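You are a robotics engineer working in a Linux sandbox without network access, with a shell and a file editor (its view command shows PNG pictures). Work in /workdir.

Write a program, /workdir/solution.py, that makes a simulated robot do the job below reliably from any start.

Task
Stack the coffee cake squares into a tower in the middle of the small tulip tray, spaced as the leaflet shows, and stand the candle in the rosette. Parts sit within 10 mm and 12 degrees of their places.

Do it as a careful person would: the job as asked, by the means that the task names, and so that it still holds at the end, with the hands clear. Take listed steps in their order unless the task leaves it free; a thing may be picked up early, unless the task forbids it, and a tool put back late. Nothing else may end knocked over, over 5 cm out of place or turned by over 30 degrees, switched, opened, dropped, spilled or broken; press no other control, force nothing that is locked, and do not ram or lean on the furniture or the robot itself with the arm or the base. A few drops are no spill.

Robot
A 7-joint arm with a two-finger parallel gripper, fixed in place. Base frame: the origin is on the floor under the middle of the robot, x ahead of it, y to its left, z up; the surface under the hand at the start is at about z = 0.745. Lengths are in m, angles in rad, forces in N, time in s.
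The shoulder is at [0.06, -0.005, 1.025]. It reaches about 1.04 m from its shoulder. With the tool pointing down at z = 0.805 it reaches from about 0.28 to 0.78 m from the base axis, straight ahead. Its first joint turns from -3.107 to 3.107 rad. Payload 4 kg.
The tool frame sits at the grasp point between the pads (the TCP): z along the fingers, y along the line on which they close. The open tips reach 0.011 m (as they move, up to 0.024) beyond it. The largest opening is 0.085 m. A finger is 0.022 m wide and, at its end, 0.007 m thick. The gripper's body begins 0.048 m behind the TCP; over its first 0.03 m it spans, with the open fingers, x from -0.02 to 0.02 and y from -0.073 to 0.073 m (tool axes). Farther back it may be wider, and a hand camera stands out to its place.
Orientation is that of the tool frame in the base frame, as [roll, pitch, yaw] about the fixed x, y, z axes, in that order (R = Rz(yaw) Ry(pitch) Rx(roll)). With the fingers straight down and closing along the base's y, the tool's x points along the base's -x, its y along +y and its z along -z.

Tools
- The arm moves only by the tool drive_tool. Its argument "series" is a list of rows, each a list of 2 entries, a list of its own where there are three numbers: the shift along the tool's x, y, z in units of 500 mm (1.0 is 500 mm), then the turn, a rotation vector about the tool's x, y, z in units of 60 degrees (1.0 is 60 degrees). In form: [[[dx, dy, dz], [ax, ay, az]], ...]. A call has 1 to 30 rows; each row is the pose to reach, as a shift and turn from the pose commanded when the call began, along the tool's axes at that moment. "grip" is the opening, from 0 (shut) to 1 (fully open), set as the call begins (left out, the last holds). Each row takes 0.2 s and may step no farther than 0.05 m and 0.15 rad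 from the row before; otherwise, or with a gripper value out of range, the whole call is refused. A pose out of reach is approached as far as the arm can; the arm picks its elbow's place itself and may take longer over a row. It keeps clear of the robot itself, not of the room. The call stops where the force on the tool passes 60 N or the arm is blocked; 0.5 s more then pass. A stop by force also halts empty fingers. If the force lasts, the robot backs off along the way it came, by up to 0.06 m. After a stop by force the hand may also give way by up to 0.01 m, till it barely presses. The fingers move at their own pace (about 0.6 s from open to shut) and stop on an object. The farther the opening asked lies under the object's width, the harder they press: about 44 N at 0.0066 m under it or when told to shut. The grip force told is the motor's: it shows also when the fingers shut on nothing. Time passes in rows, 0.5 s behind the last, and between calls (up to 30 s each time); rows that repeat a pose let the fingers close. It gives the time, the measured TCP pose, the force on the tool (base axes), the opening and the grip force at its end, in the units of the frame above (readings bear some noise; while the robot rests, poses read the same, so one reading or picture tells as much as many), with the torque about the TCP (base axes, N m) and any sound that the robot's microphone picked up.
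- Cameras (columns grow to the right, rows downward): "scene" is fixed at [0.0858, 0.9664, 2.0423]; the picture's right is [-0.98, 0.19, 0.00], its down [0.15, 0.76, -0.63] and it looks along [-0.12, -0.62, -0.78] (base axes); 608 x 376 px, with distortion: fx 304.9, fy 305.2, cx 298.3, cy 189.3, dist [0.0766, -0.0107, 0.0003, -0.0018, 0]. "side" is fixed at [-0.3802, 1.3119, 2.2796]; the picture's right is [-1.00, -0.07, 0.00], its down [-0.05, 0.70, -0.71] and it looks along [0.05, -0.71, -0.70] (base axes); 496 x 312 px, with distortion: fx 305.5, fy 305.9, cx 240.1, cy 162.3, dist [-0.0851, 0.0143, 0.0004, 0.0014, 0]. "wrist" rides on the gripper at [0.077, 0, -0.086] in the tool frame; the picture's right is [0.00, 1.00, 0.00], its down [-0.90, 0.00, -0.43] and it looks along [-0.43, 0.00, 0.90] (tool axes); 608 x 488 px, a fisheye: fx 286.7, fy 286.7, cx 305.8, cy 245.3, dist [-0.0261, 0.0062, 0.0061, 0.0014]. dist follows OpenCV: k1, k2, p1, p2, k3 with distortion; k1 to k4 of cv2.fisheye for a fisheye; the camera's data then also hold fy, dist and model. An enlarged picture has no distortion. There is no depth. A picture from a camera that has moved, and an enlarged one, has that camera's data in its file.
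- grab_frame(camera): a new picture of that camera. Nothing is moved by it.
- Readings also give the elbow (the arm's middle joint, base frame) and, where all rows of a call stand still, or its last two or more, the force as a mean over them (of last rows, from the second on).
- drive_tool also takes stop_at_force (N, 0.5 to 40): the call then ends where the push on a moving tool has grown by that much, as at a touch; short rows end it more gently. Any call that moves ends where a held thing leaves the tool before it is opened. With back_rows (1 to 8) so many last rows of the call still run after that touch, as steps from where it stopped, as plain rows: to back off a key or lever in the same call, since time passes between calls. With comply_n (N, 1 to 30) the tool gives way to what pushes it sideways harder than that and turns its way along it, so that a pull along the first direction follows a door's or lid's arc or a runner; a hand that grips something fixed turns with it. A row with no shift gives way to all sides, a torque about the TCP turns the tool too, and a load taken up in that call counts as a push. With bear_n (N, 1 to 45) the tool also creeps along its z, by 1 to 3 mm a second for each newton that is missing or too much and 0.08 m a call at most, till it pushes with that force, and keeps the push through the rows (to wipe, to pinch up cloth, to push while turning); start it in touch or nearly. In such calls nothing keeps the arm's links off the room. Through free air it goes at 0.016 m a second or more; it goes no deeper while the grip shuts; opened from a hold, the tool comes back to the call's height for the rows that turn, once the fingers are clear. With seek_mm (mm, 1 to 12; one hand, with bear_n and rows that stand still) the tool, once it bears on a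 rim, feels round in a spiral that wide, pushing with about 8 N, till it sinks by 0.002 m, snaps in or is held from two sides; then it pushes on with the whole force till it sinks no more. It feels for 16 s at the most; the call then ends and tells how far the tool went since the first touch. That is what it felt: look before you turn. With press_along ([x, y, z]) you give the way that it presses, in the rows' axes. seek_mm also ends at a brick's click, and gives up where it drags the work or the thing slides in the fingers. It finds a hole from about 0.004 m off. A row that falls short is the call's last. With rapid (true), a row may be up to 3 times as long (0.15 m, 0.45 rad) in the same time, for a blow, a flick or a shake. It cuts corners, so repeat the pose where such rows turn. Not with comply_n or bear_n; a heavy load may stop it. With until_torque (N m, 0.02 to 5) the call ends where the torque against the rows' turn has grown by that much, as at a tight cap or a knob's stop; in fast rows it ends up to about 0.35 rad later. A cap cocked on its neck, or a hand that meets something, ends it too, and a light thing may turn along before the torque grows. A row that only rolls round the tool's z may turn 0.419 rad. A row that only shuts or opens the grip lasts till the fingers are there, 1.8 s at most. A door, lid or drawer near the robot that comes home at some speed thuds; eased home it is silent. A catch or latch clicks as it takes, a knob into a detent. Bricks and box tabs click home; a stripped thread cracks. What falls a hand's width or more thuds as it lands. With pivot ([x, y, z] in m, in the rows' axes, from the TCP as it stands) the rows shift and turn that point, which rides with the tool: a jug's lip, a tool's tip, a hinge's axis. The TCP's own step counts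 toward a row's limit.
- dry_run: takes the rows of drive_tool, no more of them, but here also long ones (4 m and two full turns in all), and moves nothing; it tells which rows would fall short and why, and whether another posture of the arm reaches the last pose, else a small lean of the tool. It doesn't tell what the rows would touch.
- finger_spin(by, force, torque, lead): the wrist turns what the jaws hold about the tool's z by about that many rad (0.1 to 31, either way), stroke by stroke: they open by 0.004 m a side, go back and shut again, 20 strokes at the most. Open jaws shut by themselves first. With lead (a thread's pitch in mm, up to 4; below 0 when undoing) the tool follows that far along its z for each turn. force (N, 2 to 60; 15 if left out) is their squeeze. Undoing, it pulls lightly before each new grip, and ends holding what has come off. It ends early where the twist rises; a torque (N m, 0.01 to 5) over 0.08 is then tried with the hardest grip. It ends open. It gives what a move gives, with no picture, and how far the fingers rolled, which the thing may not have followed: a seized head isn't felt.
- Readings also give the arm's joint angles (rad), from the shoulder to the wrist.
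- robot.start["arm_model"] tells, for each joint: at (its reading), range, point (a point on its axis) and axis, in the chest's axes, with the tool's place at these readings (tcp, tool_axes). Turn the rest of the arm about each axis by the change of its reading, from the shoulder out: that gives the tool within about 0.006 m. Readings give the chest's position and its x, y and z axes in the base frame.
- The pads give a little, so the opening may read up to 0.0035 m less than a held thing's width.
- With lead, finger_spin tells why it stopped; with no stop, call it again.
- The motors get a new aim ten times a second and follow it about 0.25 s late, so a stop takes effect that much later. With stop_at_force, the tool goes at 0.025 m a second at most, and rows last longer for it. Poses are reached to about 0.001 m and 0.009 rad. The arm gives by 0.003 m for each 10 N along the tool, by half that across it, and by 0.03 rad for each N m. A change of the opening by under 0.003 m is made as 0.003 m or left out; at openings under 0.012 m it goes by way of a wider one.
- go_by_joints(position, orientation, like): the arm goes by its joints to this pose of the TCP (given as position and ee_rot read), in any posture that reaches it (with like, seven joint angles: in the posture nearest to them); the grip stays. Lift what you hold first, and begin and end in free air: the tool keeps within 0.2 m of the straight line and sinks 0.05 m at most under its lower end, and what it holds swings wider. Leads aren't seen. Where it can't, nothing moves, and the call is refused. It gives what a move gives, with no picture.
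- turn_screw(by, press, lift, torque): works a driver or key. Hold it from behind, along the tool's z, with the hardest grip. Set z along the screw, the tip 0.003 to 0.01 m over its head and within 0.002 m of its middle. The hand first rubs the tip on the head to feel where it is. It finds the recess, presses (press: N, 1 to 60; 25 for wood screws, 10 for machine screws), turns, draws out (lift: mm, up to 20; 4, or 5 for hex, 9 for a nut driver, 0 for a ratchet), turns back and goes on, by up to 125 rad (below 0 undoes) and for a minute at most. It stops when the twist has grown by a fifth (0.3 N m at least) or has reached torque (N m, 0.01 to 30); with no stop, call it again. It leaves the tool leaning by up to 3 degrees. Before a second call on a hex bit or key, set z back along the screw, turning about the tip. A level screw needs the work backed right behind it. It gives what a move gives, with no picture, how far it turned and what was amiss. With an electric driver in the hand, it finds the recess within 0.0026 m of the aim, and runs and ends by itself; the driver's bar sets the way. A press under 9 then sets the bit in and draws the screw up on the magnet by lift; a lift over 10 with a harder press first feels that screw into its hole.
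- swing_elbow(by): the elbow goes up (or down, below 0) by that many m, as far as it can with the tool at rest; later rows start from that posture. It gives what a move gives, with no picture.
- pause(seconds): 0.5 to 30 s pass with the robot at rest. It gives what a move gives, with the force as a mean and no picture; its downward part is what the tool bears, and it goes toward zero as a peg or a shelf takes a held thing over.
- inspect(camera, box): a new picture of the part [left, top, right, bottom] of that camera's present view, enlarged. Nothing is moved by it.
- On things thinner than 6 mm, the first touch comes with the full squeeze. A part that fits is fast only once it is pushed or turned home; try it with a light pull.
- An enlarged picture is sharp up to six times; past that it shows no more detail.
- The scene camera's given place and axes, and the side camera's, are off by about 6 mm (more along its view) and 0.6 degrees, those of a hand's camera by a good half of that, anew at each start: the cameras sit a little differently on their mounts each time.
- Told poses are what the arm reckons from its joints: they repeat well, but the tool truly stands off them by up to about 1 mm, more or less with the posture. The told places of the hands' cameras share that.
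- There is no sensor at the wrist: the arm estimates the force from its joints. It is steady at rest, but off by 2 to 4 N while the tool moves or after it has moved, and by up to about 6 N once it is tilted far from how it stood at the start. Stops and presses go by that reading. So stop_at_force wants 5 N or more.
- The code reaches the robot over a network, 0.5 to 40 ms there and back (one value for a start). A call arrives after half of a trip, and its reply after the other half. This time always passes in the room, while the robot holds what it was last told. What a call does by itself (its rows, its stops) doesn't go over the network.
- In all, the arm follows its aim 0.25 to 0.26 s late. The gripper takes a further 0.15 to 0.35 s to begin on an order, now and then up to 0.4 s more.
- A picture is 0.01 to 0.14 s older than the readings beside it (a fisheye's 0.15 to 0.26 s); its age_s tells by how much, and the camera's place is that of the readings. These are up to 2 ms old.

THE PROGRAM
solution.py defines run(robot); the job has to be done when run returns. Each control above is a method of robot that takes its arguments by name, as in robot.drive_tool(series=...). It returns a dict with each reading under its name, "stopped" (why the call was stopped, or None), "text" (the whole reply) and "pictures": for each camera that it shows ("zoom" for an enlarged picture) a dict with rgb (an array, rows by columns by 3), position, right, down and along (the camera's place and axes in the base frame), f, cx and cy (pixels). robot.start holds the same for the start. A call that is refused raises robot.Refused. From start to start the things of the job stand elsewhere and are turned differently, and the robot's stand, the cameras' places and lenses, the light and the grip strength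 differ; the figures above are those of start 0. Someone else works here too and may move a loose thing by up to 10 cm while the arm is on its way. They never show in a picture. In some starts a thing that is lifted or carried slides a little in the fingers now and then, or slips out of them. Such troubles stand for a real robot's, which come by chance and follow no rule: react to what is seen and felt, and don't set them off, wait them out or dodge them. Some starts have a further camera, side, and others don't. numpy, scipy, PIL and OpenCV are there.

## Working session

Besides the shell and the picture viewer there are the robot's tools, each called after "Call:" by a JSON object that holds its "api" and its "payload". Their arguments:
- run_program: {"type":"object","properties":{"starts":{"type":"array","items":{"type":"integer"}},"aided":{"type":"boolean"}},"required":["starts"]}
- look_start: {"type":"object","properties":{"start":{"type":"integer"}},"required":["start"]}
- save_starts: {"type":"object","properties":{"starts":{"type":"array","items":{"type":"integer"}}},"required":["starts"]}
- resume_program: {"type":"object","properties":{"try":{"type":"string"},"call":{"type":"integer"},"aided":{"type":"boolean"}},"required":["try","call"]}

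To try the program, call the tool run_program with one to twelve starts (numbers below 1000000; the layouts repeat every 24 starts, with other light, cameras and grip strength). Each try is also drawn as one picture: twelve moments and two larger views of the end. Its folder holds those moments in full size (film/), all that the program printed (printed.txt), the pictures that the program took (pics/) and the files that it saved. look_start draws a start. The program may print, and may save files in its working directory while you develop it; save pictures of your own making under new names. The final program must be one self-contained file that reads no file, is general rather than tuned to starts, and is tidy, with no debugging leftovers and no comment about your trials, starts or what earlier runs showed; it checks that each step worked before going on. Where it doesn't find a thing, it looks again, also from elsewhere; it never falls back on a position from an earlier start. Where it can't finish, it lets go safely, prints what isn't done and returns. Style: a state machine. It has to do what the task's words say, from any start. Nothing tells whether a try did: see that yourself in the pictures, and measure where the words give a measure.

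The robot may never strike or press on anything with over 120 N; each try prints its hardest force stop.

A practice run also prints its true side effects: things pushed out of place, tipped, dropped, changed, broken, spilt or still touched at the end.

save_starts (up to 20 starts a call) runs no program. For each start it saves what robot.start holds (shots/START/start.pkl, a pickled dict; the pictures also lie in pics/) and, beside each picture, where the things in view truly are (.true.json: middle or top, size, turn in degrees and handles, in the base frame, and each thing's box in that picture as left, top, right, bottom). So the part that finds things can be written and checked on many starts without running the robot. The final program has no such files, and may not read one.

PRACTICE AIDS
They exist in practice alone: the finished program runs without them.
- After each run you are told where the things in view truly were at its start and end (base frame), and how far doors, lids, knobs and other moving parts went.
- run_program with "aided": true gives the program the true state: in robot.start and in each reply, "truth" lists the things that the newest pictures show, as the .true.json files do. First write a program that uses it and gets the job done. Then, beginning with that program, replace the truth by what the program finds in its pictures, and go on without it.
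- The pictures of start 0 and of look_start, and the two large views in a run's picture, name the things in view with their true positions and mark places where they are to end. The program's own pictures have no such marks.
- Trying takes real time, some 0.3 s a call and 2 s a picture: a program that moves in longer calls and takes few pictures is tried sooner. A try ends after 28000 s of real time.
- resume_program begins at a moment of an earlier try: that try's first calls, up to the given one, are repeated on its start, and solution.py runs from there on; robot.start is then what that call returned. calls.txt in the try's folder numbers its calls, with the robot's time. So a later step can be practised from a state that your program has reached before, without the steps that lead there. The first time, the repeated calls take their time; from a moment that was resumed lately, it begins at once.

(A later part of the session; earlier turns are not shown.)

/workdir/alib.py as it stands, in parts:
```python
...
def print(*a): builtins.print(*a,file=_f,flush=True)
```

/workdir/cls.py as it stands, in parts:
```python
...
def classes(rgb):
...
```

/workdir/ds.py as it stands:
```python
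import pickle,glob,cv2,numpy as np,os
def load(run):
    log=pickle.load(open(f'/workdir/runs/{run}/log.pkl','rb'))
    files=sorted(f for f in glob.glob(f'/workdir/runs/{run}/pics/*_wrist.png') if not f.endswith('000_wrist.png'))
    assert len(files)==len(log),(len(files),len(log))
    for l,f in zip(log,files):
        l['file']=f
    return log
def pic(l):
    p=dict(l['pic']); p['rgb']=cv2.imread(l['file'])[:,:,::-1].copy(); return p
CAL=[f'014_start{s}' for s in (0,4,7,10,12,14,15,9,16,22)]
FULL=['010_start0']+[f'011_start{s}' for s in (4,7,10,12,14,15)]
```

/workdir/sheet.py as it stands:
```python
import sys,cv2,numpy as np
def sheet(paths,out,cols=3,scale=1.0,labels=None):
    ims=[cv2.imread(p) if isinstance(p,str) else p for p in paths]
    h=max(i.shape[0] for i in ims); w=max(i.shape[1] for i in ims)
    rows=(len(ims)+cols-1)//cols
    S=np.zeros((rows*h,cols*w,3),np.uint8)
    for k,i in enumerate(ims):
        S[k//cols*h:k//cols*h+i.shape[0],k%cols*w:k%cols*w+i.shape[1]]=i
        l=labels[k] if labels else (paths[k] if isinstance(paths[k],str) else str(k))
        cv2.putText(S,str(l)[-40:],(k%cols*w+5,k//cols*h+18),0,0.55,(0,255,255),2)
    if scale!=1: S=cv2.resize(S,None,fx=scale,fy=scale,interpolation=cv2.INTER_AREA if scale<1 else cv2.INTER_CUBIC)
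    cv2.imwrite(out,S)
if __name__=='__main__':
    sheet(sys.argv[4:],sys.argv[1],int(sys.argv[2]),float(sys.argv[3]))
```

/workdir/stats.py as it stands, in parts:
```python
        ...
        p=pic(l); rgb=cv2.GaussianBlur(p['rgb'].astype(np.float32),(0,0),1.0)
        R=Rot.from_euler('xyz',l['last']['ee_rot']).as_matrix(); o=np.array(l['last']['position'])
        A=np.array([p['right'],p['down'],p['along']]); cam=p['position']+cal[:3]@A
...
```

View /workdir/v/a.png

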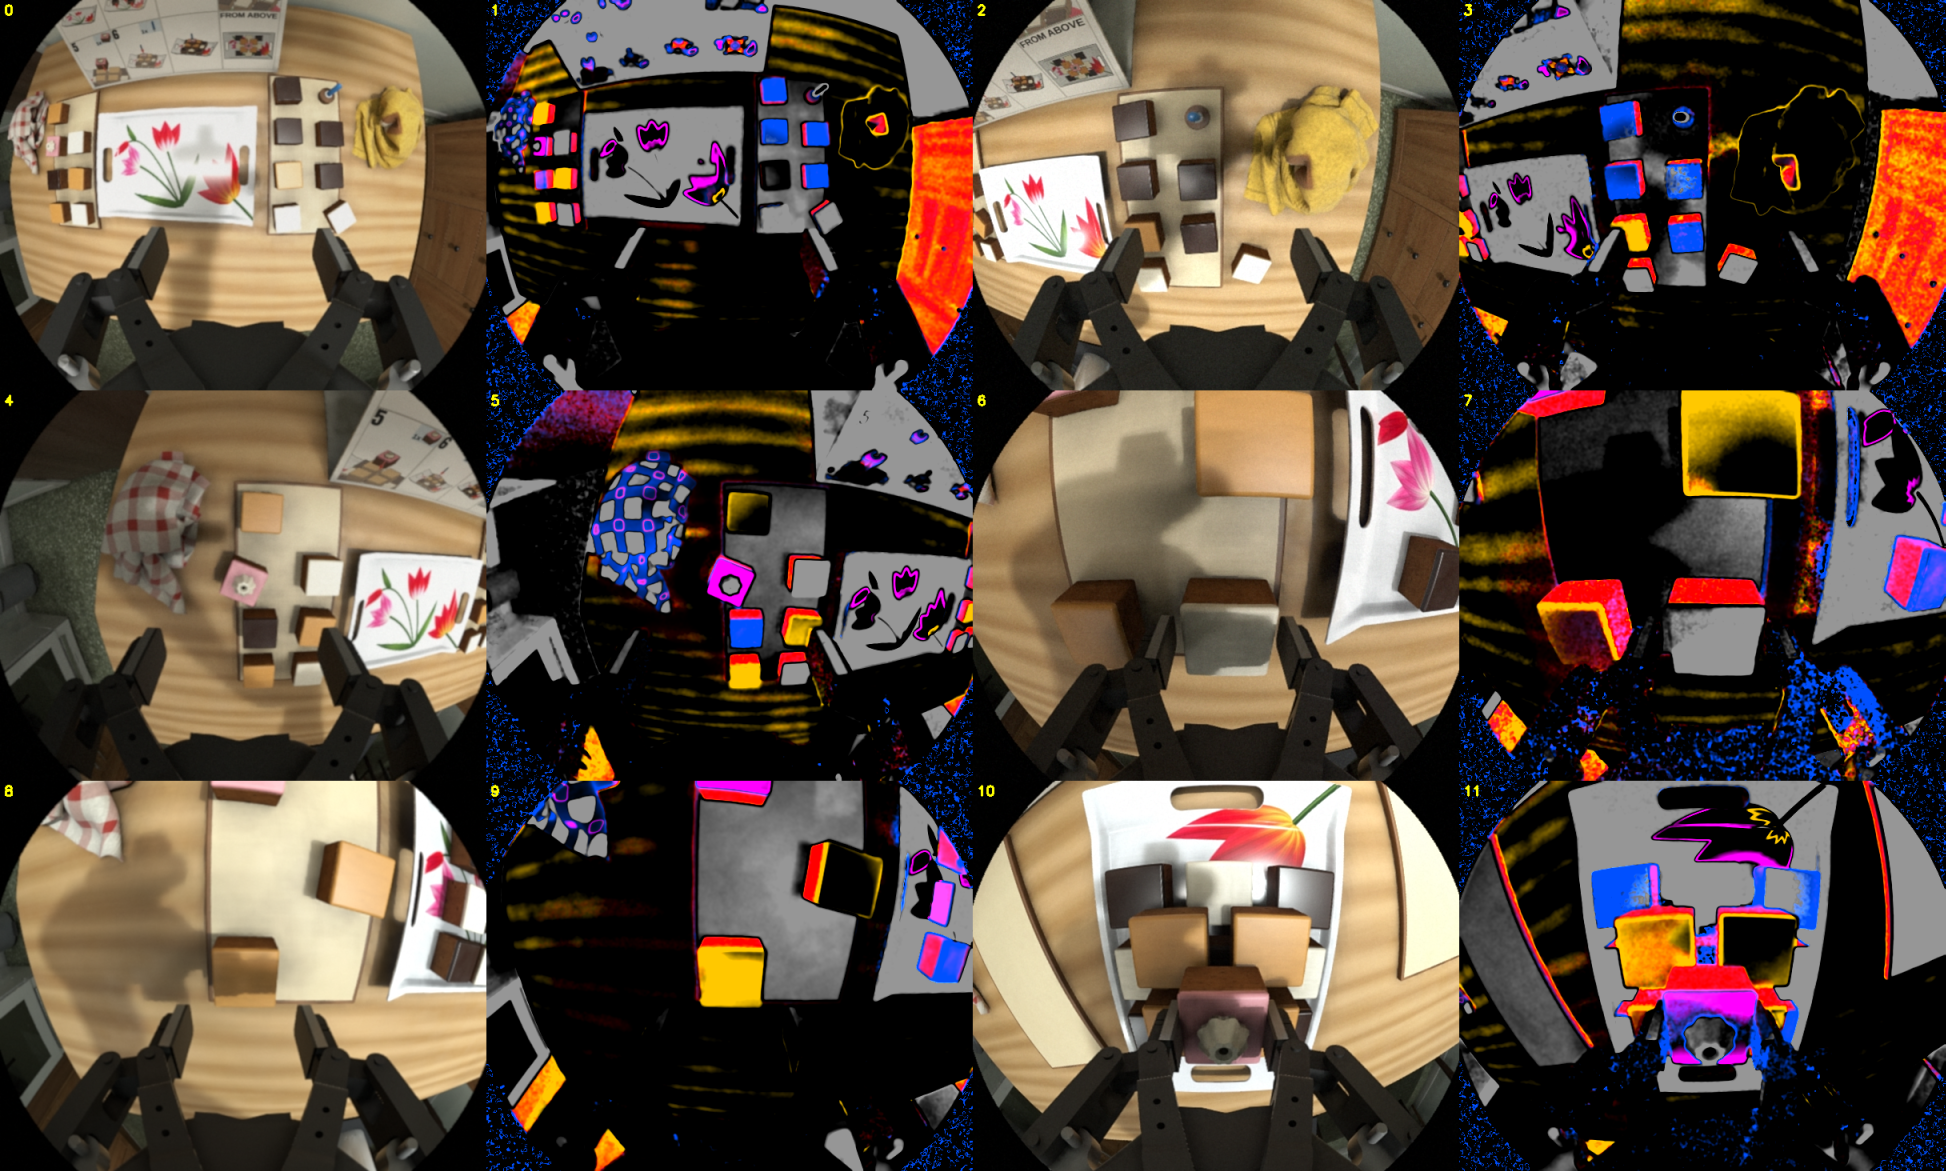

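```bash
mkdir -p /workdir/src; cd /workdir; cat > src/a_things.py <<'EOF'
"""Builds the cake tower of the leaflet on the tulip tray and stands the candle in its rosette.

Everything is found with the wrist camera by fitting shape models to its pictures. The job runs as
a state machine (class Job) that plans each move anew from what was last seen.
"""
from dataclasses import dataclass, replace
from functools import lru_cache
from itertools import product

import cv2
import numpy as np
from scipy.ndimage import maximum_filter
from scipy.spatial.transform import Rotation

UP = np.array([0.0, 0.0, 1.0])
TABLE_HEIGHT = 0.745
WORK_AREA = np.array([[0.28, -0.62], [0.82, 0.62]])

CAKE_HALF = np.array([0.024, 0.024, 0.018])
ICING_DEPTH = 0.005
ROSETTE_HALF = np.array([0.013, 0.013, 0.007])
KINDS = ("chocolate", "white", "coffee", "rosette")

TRAY_HALF = np.array([0.1665, 0.113])
TRAY_FLOOR, TRAY_SIDE, TRAY_END, TRAY_RAMP = 0.004, 0.0138, 0.033, 0.127

# The leaflet's places in building order: kind, offsets in pitches along the tray's axes, layer.
PITCH = 0.064
PLACES = ([("chocolate", 0, 0, 0)]
          + [("chocolate", i, j, 0) for i, j in product((1, -1), repeat=2)]
          + [("white", i, j, 0) for i, j in ((1, 0), (-1, 0), (0, 1), (0, -1))]
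          + [("coffee", i, j, 1) for i, j in product((0.5, -0.5), repeat=2)]
          + [("rosette", 0, 0, 2)])


# ---------------------------------------------------------------- shapes

def unit(vector):
    return vector / np.linalg.norm(vector, axis=-1, keepdims=True)


def wrap(angle, period=2 * np.pi):
    return (angle + period / 2) % period - period / 2


def ramp(value, zero, one):
    return np.clip((value - zero) / (one - zero), 0, 1)


def turn(vector):
    return Rotation.from_rotvec(vector).as_matrix()


@dataclass(frozen=True, eq=False)
class Frame:
    """A place and three axes (the columns of `axes`)."""
    centre: np.ndarray
    axes: np.ndarray

    def out(self, points):
        return np.asarray(points) @ self.axes.T + self.centre

    def local(self, points):
        return (np.asarray(points) - self.centre) @ self.axes

    def shifted(self, shift):
        return replace(self, centre=self.centre + shift)

    def nudged(self, step, axes=np.eye(3)):
        """Shifted by step[:3] and turned about its centre by step[3:6], both along `axes`."""
        return replace(self, centre=self.centre + axes @ step[:3], axes=turn(axes @ step[3:6]) @ self.axes)

    def carried(self, before, after):
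        """Where it ends if it rides with a frame that goes from `before` to `after`."""
        return replace(self, centre=after.out(before.local(self.centre)),
                       axes=after.axes @ before.axes.T @ self.axes)

    @property
    def yaw(self):
        return np.arctan2(self.axes[1, 0], self.axes[0, 0])

    @property
    def tilt(self):
        return np.arccos(np.clip(self.axes[2, 2], -1, 1))


@dataclass(frozen=True, eq=False)
class Box(Frame):
    half: np.ndarray

    @property
    def height(self):
        """From its centre to its highest or lowest corner."""
        return np.abs(self.axes[2]) @ self.half

    def entry(self, origin, rays):
        """How far along each ray the box begins; infinite where the ray misses it."""
        start, along = self.local(origin), rays @ self.axes + 1e-9
        low, high = (-self.half - start) / along, (self.half - start) / along
        near, far = np.minimum(low, high).max(-1), np.maximum(low, high).min(-1)
        return np.where((near < far) & (far > 0), near, np.inf)

    def distance(self, points):
        """Signed distance of points from the box, negative inside."""
        beyond = np.abs(self.local(points)) - self.half
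        return np.linalg.norm(np.maximum(beyond, 0), axis=-1) + np.minimum(beyond.max(-1), 0)

    def skin(self, spacing):
        """Points all over its faces."""
        lines = [np.linspace(-h, h, int(np.ceil(2 * h / spacing)) + 1) for h in self.half]
        grid = np.stack(np.meshgrid(*lines), -1).reshape(-1, 3)
        return self.out(grid[np.isclose(np.abs(grid), self.half).any(1)])


def cake_faces():
    """Normal and corners (anticlockwise from outside) of the icing, the foot and the four sides."""
    w, _, h = CAKE_HALF
    square = np.array([[1, -1, 0], [1, 1, 0], [-1, 1, 0], [-1, -1, 0]])
    side = np.array([[w, -w, -h], [w, w, -h], [w, w, h - ICING_DEPTH], [w, -w, h - ICING_DEPTH]])
    quarters = [turn(UP * k * np.pi / 2) for k in range(4)]
    normals = [UP, -UP] + [q[:, 0] for q in quarters]
    corners = [square * (w - 0.0006) + UP * (h - 0.0006), square[::-1] * w - UP * h] + [side @ q.T for q in quarters]
    return np.array(normals), np.array(corners)


FACE_NORMALS, FACE_CORNERS = cake_faces()
FACE_MIDDLES = FACE_CORNERS.mean(1)
FACE_SAMPLES = FACE_MIDDLES[:, None] + 0.78 * (
    np.concatenate([FACE_CORNERS, (FACE_CORNERS + np.roll(FACE_CORNERS, 1, 1)) / 2], 1) - FACE_MIDDLES[:, None])
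EDGE_WAYS = np.roll(FACE_CORNERS, -1, 1) - FACE_CORNERS
EDGE_POINTS = FACE_CORNERS[:, :, None] + EDGE_WAYS[:, :, None] * np.linspace(0.12, 0.88, 8)[:, None]
EDGE_NEIGHBOURS = (np.cross(EDGE_WAYS, FACE_NORMALS[:, None]) @ FACE_NORMALS.T).argmax(-1)


@dataclass(frozen=True, eq=False)
class Cake(Frame):
    """A cake square; its z axis leaves through the icing."""
    kind: str

    @property
    def body(self):
        return Box(self.centre, self.axes, CAKE_HALF)

    @property
    def boxes(self):
        rosette = Box(self.out(UP * (CAKE_HALF[2] + ROSETTE_HALF[2])), self.axes, ROSETTE_HALF)
        return [self.body, rosette] if self.kind == "rosette" else [self.body]

    def outline(self, eye):
        """Edge points, their directions, whether `eye` sees them, and the sign of the step outward."""
        facing = (unit(self.local(eye) - FACE_MIDDLES) * FACE_NORMALS).sum(1)
        shown = (facing[:, None] > 0.03) & (facing[EDGE_NEIGHBOURS] < 0.03)
        shown[2:, 2] = (facing[2:] > 0.1) & (self.kind != "chocolate")
        sign = np.ones((6, 4))
        sign[0] = self.kind == "chocolate"
        count = EDGE_POINTS.shape[2]
        return (self.out(EDGE_POINTS.reshape(-1, 3)), np.repeat(EDGE_WAYS.reshape(-1, 3) @ self.axes.T, count, 0),
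                np.repeat(shown, count), np.repeat(sign, count))


def tray_rim():
    """Points round the rim, anticlockwise from above, and the rim's direction at each."""
    def half_rim(lead):
        x = np.linspace(0.16, -0.16, 41) - lead
        y = np.linspace(0.105, -0.105, 27) - lead
        height = np.interp(np.abs(x), [TRAY_RAMP, TRAY_HALF[0]], [TRAY_SIDE, TRAY_END - 0.001])
        points = np.vstack([np.c_[x, np.full_like(x, TRAY_HALF[1]), height],
                            np.c_[np.full_like(y, -TRAY_HALF[0]), y, np.full_like(y, TRAY_END)]])
        return np.vstack([points, points * [-1, -1, 1]])
    return half_rim(0), unit(half_rim(0.001) - half_rim(0))


RIM_POINTS, RIM_WAYS = tray_rim()


class Tray(Frame):
    """The tray; its centre lies on the table and its x axis runs lengthwise."""

    @property
    def boxes(self):
        """The rim: low sides, and ends that rise in steps."""
        spans = [(0, TRAY_HALF[0], TRAY_HALF[1] - 0.014, TRAY_HALF[1], TRAY_SIDE),
                 (TRAY_RAMP - 0.004, TRAY_HALF[0], 0, TRAY_HALF[1], TRAY_SIDE),
                 (TRAY_RAMP + 0.008, TRAY_HALF[0], 0, TRAY_HALF[1], (TRAY_SIDE + TRAY_END) / 2),
                 (TRAY_RAMP + 0.022, TRAY_HALF[0], 0, TRAY_HALF[1], TRAY_END)]
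        return [Box(self.out(np.array([i * (x0 + x1), j * (y0 + y1), top]) / 2), self.axes,
                    np.array([x1 - x0, y1 - y0, top]) / 2)
                for x0, x1, y0, y1, top in spans for i, j in product((1, -1), repeat=2)]

    def outline(self, eye):
        return (self.out(RIM_POINTS), RIM_WAYS @ self.axes.T, np.ones(len(RIM_POINTS), bool),
                -np.ones(len(RIM_POINTS)))


def finger_reach(opening):
    """How far the finger tips stand beyond the TCP."""
    return 0.0225 - 2.75 * (opening - 0.015) ** 2


def hand_boxes(tool, opening):
    """Pads, their backs, the knuckles, the gripper's body and the camera."""
    tip, y = finger_reach(opening), opening / 2
    finger = [(-0.011, 0.011, y, y + 0.007, tip - 0.038, tip),
              (-0.0075, 0.0075, y + 0.007, y + 0.0135, tip - 0.043, tip - 0.006),
              (-0.0195, 0.0195, 0.8 * y + 0.004, y + 0.013, tip - 0.064, tip - 0.042),
              (-0.014, 0.014, y + 0.013, y + 0.032, tip - 0.068, tip - 0.046)]
    spans = finger + [(x0, x1, -y1, -y0, z0, z1) for x0, x1, y0, y1, z0, z1 in finger] + [
        (-0.02, 0.02, -0.073, 0.073, -0.1, -0.048),
        (-0.058, 0.04, -0.045, 0.045, -0.2, -0.085),
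        (0.06, 0.1, -0.02, 0.02, -0.12, -0.075)]
    spans = np.reshape(spans, (-1, 3, 2))
    return [Box(tool.out(span.mean(1)), tool.axes, (span[:, 1] - span[:, 0]) / 2) for span in spans]

EOF
cat > src/b_vision.py <<'EOF'

# ---------------------------------------------------------------- pictures

SPONGE, TRAY_WHITE, CANDLE_BLUE = range(len(KINDS), len(KINDS) + 3)
FIELD_OF_VIEW = 1.0


def colour_classes(rgb):
    """How well each pixel suits each icing (in the order of KINDS), sponge, tray and candle."""
    log = np.log(cv2.GaussianBlur(rgb, (0, 0), 1.2) + 4)
    warmth, rose = log[..., 0] - log[..., 2], log[..., 0] - log[..., 1]
    hue, red = rose / np.maximum(warmth, 0.03), rose - 0.33 * warmth
    rows, columns = warmth.shape
    light = log[..., 0] - np.log(np.percentile(rgb[rows // 12:3 * rows // 5, columns // 6:-columns // 6], 75) + 4)
    return np.dstack([
        ramp(hue, 0.42, 0.55) * ramp(hue, 1.0, 0.8) * ramp(light, 0, -0.6),
        ramp(warmth, 0.32, 0.22) * ramp(red, 0.03, 0) * ramp(red, -0.1, -0.06) * ramp(light, -1.4, -1.0),
        (0.4 * ramp(warmth, 0.25, 0.4) + 0.6 * ramp(warmth, 0.6, 0.78)) * ramp(np.abs(red), 0.1, 0.05),
        ramp(hue, 0.7, 0.9) * ramp(hue, 1.4, 1.2) * ramp(warmth, 0.08, 0.18) * ramp(warmth, 0.7, 0.5)
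        * ramp(light, -1.3, -0.8),
        ramp(red, 0.02, 0.07) * ramp(red, 0.45, 0.35) * ramp(warmth, 0.35, 0.75) * ramp(light, -0.1, -0.5),
        ramp(np.abs(warmth), 0.17, 0.08) * ramp(np.abs(rose), 0.1, 0.05) * ramp(light, -1.3, -0.9),
        ramp(warmth, -0.15, -0.4) * ramp(rose - warmth, 0.03, 0.1) * ramp(log[..., 2], 3.0, 3.4)])


def lens_radius(angle, distortion):
    """Distance from the picture's centre, in focal lengths, of a ray at `angle` from the axis."""
    if distortion is None:
        return np.tan(np.minimum(angle, 1.3))
    square = angle * angle
    k1, k2, k3, k4 = distortion
    return angle * (1 + square * (k1 + square * (k2 + square * (k3 + square * k4))))


@lru_cache(maxsize=4)
def pixel_rays(shape, focal, middle, distortion):
    """The ray of every second pixel, in the camera's axes."""
    rows, columns = np.mgrid[:shape[0]:2, :shape[1]:2] + 0.5
    offset = np.dstack([columns - middle[0], rows - middle[1]]) / focal
    angles = np.linspace(0, 1.3, 400)
    angle = np.interp(np.linalg.norm(offset, axis=2), lens_radius(angles, distortion), angles)
    return np.dstack([unit(offset + 1e-9) * np.sin(angle)[..., None], np.cos(angle)])


class View:
    """One picture of the wrist camera; `mount` corrects the camera's told place and axes."""

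    def __init__(self, picture, hand, mount):
        self.rgb = np.asarray(picture["rgb"], np.float32)[..., :3]
        self.focal, self.middle = float(picture["f"]), (float(picture["cx"]), float(picture["cy"]))
        fisheye = picture.get("model") == "fisheye"
        self.distortion = tuple(float(k) for k in picture["dist"]) if fisheye else None
        axes = Rotation.from_matrix(np.array([picture[name] for name in ("right", "down", "along")]).T).as_matrix()
        self.told = Frame(np.array(picture["position"], float), axes)
        self.hand = hand
        self.classes = colour_classes(self.rgb)
        smooth = cv2.GaussianBlur(self.rgb, (0, 0), 0.9)
        level = cv2.GaussianBlur(self.rgb.mean(2), (0, 0), 6)[..., None] + 25
        self.slopes = [cv2.Sobel(smooth, cv2.CV_32F, *way, ksize=1) / level for way in ((1, 0), (0, 1))]
        self.remount(mount)

    def remount(self, mount):
        self.camera = self.told.nudged(mount, self.told.axes)
        rays = pixel_rays(self.rgb.shape[:2], self.focal, self.middle, self.distortion)
        self.rays = rays @ self.camera.axes.T
        self.free = np.where(rays[..., 2] > np.cos(FIELD_OF_VIEW), np.inf, 0)
        self.free[[0, -1]] = self.free[:, [0, -1]] = 0
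        self.free = self.depth(self.hand)

    def depth(self, boxes):
        """How far each ray gets before it meets the hand or one of the boxes."""
        depth = self.free.copy()
        for box in boxes:
            box = replace(box, half=box.half + 0.0015)
            way = box.centre - self.camera.centre
            spread = way @ way - box.half @ box.half
            near = self.rays @ way > (np.sqrt(spread) if spread > 0 else -np.inf)
            depth[near] = np.minimum(depth[near], box.entry(self.camera.centre, self.rays[near]))
        return depth

    def project(self, points, camera=None):
        x, y, z = np.moveaxis((camera or self.camera).local(points).astype(np.float32), -1, 0)
        off_axis = np.sqrt(x * x + y * y) + 1e-9
        scale = self.focal * lens_radius(np.minimum(np.arctan2(off_axis, z), 1.5), self.distortion) / off_axis
        return np.stack([x * scale + self.middle[0], y * scale + self.middle[1]], -1)

    def lookup(self, points, depth):
        """Row and column of each point, and whether nothing hides it."""
        pixels = self.project(points) + 0.5
        row = np.clip(pixels[..., 1], 0, self.rgb.shape[0] - 1).astype(int)
        column = np.clip(pixels[..., 0], 0, self.rgb.shape[1] - 1).astype(int)
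        way = points - self.camera.centre
        return row, column, np.einsum("...i,...i", way, way) < depth[row // 2, column // 2] ** 2

    def find_edges(self, pixels, normals, sign, reach):
        """Offset along each normal (pixels) of the best colour step within reach, and its strength."""
        steps = np.linspace(-1, 1, 41)
        spots = (pixels[:, None] + normals[:, None] * (reach[:, None] * steps)[..., None]).astype(np.float32)
        across = sum(cv2.remap(slope, spots[..., 0], spots[..., 1], cv2.INTER_CUBIC) * normals[:, axis, None, None]
                     for axis, slope in enumerate(self.slopes))
        strength = np.linalg.norm(across, axis=2) * np.where(across.sum(2) * sign[:, None] < 0, 0.35, 1)
        peaks = np.zeros_like(strength)
        inner = strength[:, 1:-1]
        peaks[:, 1:-1] = inner * ((inner >= strength[:, :-2]) & (inner >= strength[:, 2:]))
        best = (np.sqrt(peaks) * (1 - 0.5 * steps ** 2)).argmax(1)
        return steps[best] * reach, peaks[np.arange(len(best)), best]


def sights_of(views, others=()):
    """Pairs each view with its depth picture of the other things."""
    boxes = [box for thing in others for box in thing.boxes]
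    return [(view, view.depth(boxes)) for view in views]


@dataclass
class Fit:
    """A fitted thing, its steps from the guess, the share of its edges found, and their number."""
    thing: Frame
    step: np.ndarray
    support: float
    points: int


def fit_outline(make, sights, spread, reaches, camera=lambda step, view: view.camera):
    """Lays the outline of make(step) on the edges in the pictures; `spread` is each step's prior."""
    spread = np.asarray(spread, float)
    step, support, points = np.zeros(len(spread)), 0.0, 0
    for reach in reaches:
        trials = [step] + list(step + 0.01 * np.diag(spread))
        things = [make(trial) for trial in trials]
        rows, misses, weights = [], [], []
        for view, depth in sights:
            eye = view.camera.centre
            spots, ways, shown, sign = things[0].outline(eye)
            shown = shown & view.lookup(spots, depth)[2]
            if not shown.any():
                continue
            pixels = np.array([view.project(thing.outline(eye)[0][shown], camera(trial, view))
                               for trial, thing in zip(trials, things)], float)
            ahead = view.project(spots[shown] + 0.002 * unit(ways[shown]), camera(step, view))
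            normals = unit(ahead - pixels[0] + 1e-9) @ np.array([[0, 1], [-1, 0]])
            scale = view.focal / np.linalg.norm(spots[shown] - eye, axis=1)
            offset, strength = view.find_edges(pixels[0], normals, sign[shown], 1.5 + reach * scale)
            noise = 0.5 + 0.0004 * scale
            rows.append(((pixels[1:] - pixels[0]) * normals).sum(2).T / 0.01 / noise[:, None])
            misses.append(offset / noise)
            weights.append(ramp(strength, 0.03, 0.12))
        if not rows:
            return Fit(make(step), step, 0.0, 0)
        rows, misses, weights = np.vstack(rows), np.concatenate(misses), np.concatenate(weights)
        change = np.zeros(len(step))
        for tolerance in np.geomspace(max(reach / 0.001, 1.2), 1.2, 6):
            trust = weights / (1 + ((misses - rows @ change) / tolerance) ** 2)
            change = np.linalg.solve((rows.T * trust) @ rows + np.eye(len(step)),
                                     rows.T @ (trust * misses) - step / spread)
        step = step + change * spread
        support, points = np.mean(weights * (np.abs(misses - rows @ change) < 1.5)), len(rows)
    return Fit(make(step), step, support, points)


# ---------------------------------------------------------------- finding the tray

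def grid_over(area, spacing, height):
    x, y = (np.arange(low, high + spacing / 2, spacing) for low, high in np.transpose(area))
    return np.stack(np.meshgrid(x, y, [height], indexing="ij"), -1)[:, :, 0]


def fit_tray(tray, sights):
    return fit_outline(lambda s: tray.nudged(np.array([s[0], s[1], 0, 0, 0, s[2]])), sights,
                       [0.01, 0.01, 0.1], (0.008, 0.004, 0.002))


def search_tray(sights, table):
    """The best fit of a rim that is white within and not white without."""
    spacing = 0.004
    ground = grid_over(WORK_AREA + [[-0.2], [0.2]], spacing, table + (TRAY_SIDE + TRAY_END) / 2)
    white = np.zeros(ground.shape[:2], np.float32)
    for view, depth in sights:
        row, column, seen = view.lookup(ground, depth)
        white += seen * (view.classes[row, column, TRAY_WHITE] - 0.5)
    around = grid_over([[-0.224] * 2, [0.224] * 2], spacing, 0)
    yaws, scores = np.radians(np.arange(-90, 90, 3)), []
    for yaw in yaws:
        beyond = (np.abs(around @ turn(UP * yaw))[..., :2] - TRAY_HALF).max(-1)
        kernel = -np.sign(beyond) * (np.abs(beyond) < 0.016)
        scores.append(cv2.filter2D(white, -1, kernel.astype(np.float32), borderType=cv2.BORDER_CONSTANT))
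    k, i, j = np.unravel_index(np.argmax(scores), np.shape(scores))
    return fit_tray(Tray(np.r_[ground[i, j, :2], table], turn(UP * yaws[k])), sights)


def calibrate(tray, views):
    """Fits the tray's place (steps 0 to 3) and the camera's mounting (steps 4 to 9) together."""
    return fit_outline(lambda s: tray.nudged(np.array([s[0], s[1], s[2], 0, 0, s[3]])), sights_of(views),
                       [0.02, 0.02, 0.0003, 0.1] + [0.002] * 3 + [0.004] * 3, (0.014, 0.01, 0.006, 0.003, 0.002),
                       lambda s, view: view.told.nudged(s[4:], view.told.axes))


# ---------------------------------------------------------------- finding cakes

def colour_scores(centres, axes, sights):
    """How well cakes at these poses show sponge and each icing, and how much of them is in sight."""
    turned = np.swapaxes(axes, -1, -2)
    samples = centres[:, None, None] + (FACE_SAMPLES.reshape(-1, 3) @ turned).reshape(-1, *FACE_SAMPLES.shape)
    middles, normals = centres[:, None] + FACE_MIDDLES @ turned, FACE_NORMALS @ turned
    sponge, icing = np.zeros(len(centres)), np.zeros((len(centres), len(KINDS)))
    in_sight = np.zeros((len(centres), 6))
    for view, depth in sights:
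        way = view.camera.centre - middles
        distance = np.linalg.norm(way, axis=2)
        weight = np.clip((way * normals).sum(2) / distance - 0.15, 0, 0.5) * 0.3 / np.maximum(distance, 0.15)
        pose, face = np.nonzero(weight)
        row, column, seen = view.lookup(samples[pose, face], depth)
        share = seen * weight[pose, face, None] / seen.shape[1]
        in_sight[pose, face] += share.sum(1)
        top = face == 0
        icing[pose[top]] += (view.classes[row[top], column[top], :len(KINDS)] * share[top, :, None]).sum(1)
        sponge += np.bincount(pose, (view.classes[row, column, SPONGE] * share).sum(1) * ~top, len(centres))
    sides, tops = in_sight[:, 1:].sum(1), in_sight[:, 0]
    total = 2 * sides + tops + 0.1
    return (2 * sponge[:, None] + icing) / total[:, None], total


def colour_score(cake, sights):
    scores, in_sight = colour_scores(cake.centre[None], cake.axes, sights)
    return scores[0, KINDS.index(cake.kind)], in_sight[0]


def climb(cake, sights, spread, axes=np.eye(3), rounds=6):
    """The pose near this one whose colours suit best, by sampling ever more narrowly."""
    random = np.random.default_rng(0)
    mean, spread = np.zeros(6), np.array(spread, float)
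    for _ in range(rounds):
        steps = mean + spread * random.standard_normal((250, 6))
        scores = colour_scores(cake.centre + steps[:, :3] @ axes.T, turn(steps[:, 3:] @ axes.T) @ cake.axes, sights)
        best = steps[np.argsort(scores[0][:, KINDS.index(cake.kind)])[-25:]]
        mean, spread = best.mean(0), 0.25 * spread + 0.85 * best.std(0)
    return cake.nudged(mean, axes)


def fit_cake(cake, sights, spread, axes=np.eye(3)):
    return fit_outline(lambda s: cake.nudged(s, axes), sights, np.maximum(spread, 1e-4), (0.004, 0.0025, 0.0015))

EOF
cat > mod.py <<'EOF'
import glob,types,sys
def build():
    return ''.join(open(f).read() for f in sorted(glob.glob('/workdir/src/[a-y]_*.py')))
open('/workdir/built.py','w').write(build())
from built import *
import built
from ds import *
from sheet import sheet
np.set_printoptions(precision=2,suppress=True,linewidth=200)
def tool_of(r): return Frame(np.array(r['position'],float),Rotation.from_euler('xyz',r['ee_rot']).as_matrix())
def mkview(l,mount=np.zeros(6)): return View(pic(l),hand_boxes(tool_of(l['last']),l['last']['width'])[:-2],mount)
def true_cakes(T):
    K=dict(choc='chocolate',whit='white',coff='coffee',rose='rosette')
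    return [Cake(np.r_[t['centre'][:2],t['centre'][2]-0.007*(t['name'][:4]=='rose')],turn(UP*np.radians(t['yaw'])),K[t['name'][:4]]) for t in T if 'square' in t['name']]
def draw(view,things,scale=1,crop=None,gamma=1):
    im=cv2.resize((255*(view.rgb[...,::-1]/255)**gamma).astype(np.uint8),None,fx=scale,fy=scale,interpolation=cv2.INTER_CUBIC)
    for t in things:
        P,W,S,_=t.outline(view.camera.centre); d=view.depth([b for o in things if o is not t and not isinstance(o,Tray) for b in o.boxes]); S=S&view.lookup(P,d)[2]
        for u in view.project(P[S]): cv2.circle(im,tuple(np.round((u+.5)*scale-.5).astype(int)),1,(0,255,0),-1)
    return im
EOF
cat > t1.py <<'EOF'
from mod import *
import time,pickle
M={}
for r in CAL:
    L=load(r); t0=time.time(); V=[mkview(l) for l in L[:5]]; t1=time.time()
    T=[t for t in L[0]['truth'] if 'tray' in t['name']][0]
    f=search_tray(sights_of(V[:1]),0.745); t2=time.time()
    c=calibrate(f.thing,V); t3=time.time()
    err=lambda t:np.r_[(t.centre-[*T['centre'][:2],0.745])*1e3,np.degrees(wrap(t.yaw-np.radians(T['yaw']),np.pi))]
    print(r,err(f.thing),round(f.support,2),f.points,'|',err(c.thing),round(c.support,2),c.step[4:7]*1e3,np.degrees(c.step[7:]),np.diff([t0,t1,t2,t3]))
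    M[int(r.split('start')[1])]=c.step[4:]
pickle.dump(M,open('mounts.pkl','wb'))
EOF
python3 t1.py
```

```text
014_start0 [-2.37  2.69  0.   -0.21] 1.0 136 | [0.22 0.94 0.04 0.11] 1.0 [ 1.67 -3.18 -0.81] [-0.12  0.05 -0.25] [0.33 0.35 0.04]
014_start4 [-1.38  2.64  0.   -0.12] 0.99 130 | [-0.21  0.26 -0.12 -0.4 ] 1.0 [ 2.26 -0.15  1.14] [0.18 0.   0.2 ] [0.33 0.29 0.04]
014_start7 [ 7.05 -2.97  0.    0.27] 0.98 136 | [-0.55  0.45 -0.79  0.05] 0.97 [-3.7   6.31 -0.41] [-0.16  0.03  0.1 ] [0.28 0.29 0.04]
014_start10 [ 0.53 -3.    0.    0.8 ] 0.52 136 | [-1.07  0.41 -0.14  0.61] 1.0 [-1.54  3.14 -5.29] [-0.06 -0.33  0.12] [0.23 0.29 0.04]
014_start12 [  1.87 -11.     0.    -0.2 ] 0.98 136 | [ 0.11 -1.48  0.48  0.15] 0.99 [-3.85  0.21 -4.44] [-0.35 -0.62 -0.5 ] [0.25 0.29 0.04]
014_start14 [ 2.64  1.32  0.   -0.26] 0.99 131 | [-0.18  0.68  0.19 -0.04] 1.0 [ 1.71  1.3  -2.27] [-0.26 -0.11 -0.23] [0.23 0.28 0.04]
014_start15 [-2.34 -0.57  0.    0.53] 0.56 120 | [-1.55 -0.08 -0.2   0.34] 1.0 [ 0.95 -1.63 -7.43] [-0.44 -0.15  0.06] [0.23 0.29 0.04]
014_start9 [ 3.33  3.18  0.   -0.07] 0.38 136 | [ 0.24 -1.25  0.18  0.48] 0.99 [ 2.6   2.98 -7.12] [-0.01  0.23 -0.45] [0.22 0.29 0.04]
014_start16 [ 2.54  0.33  0.   -0.07] 0.56 134 | [ 0.72 -0.51 -0.2  -0.01] 1.0 [ 0.71  2.56 -4.42] [-0.08  0.15 -0.16] [0.24 0.3  0.04]
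014_start22 [ 3.47 -0.28  0.   -0.39] 1.0 136 | [-0.16  0.75  0.2   0.29] 0.99 [-3.6   2.77 -0.54] [-0.21  0.36 -0.66] [0.36 0.32 0.04]
```

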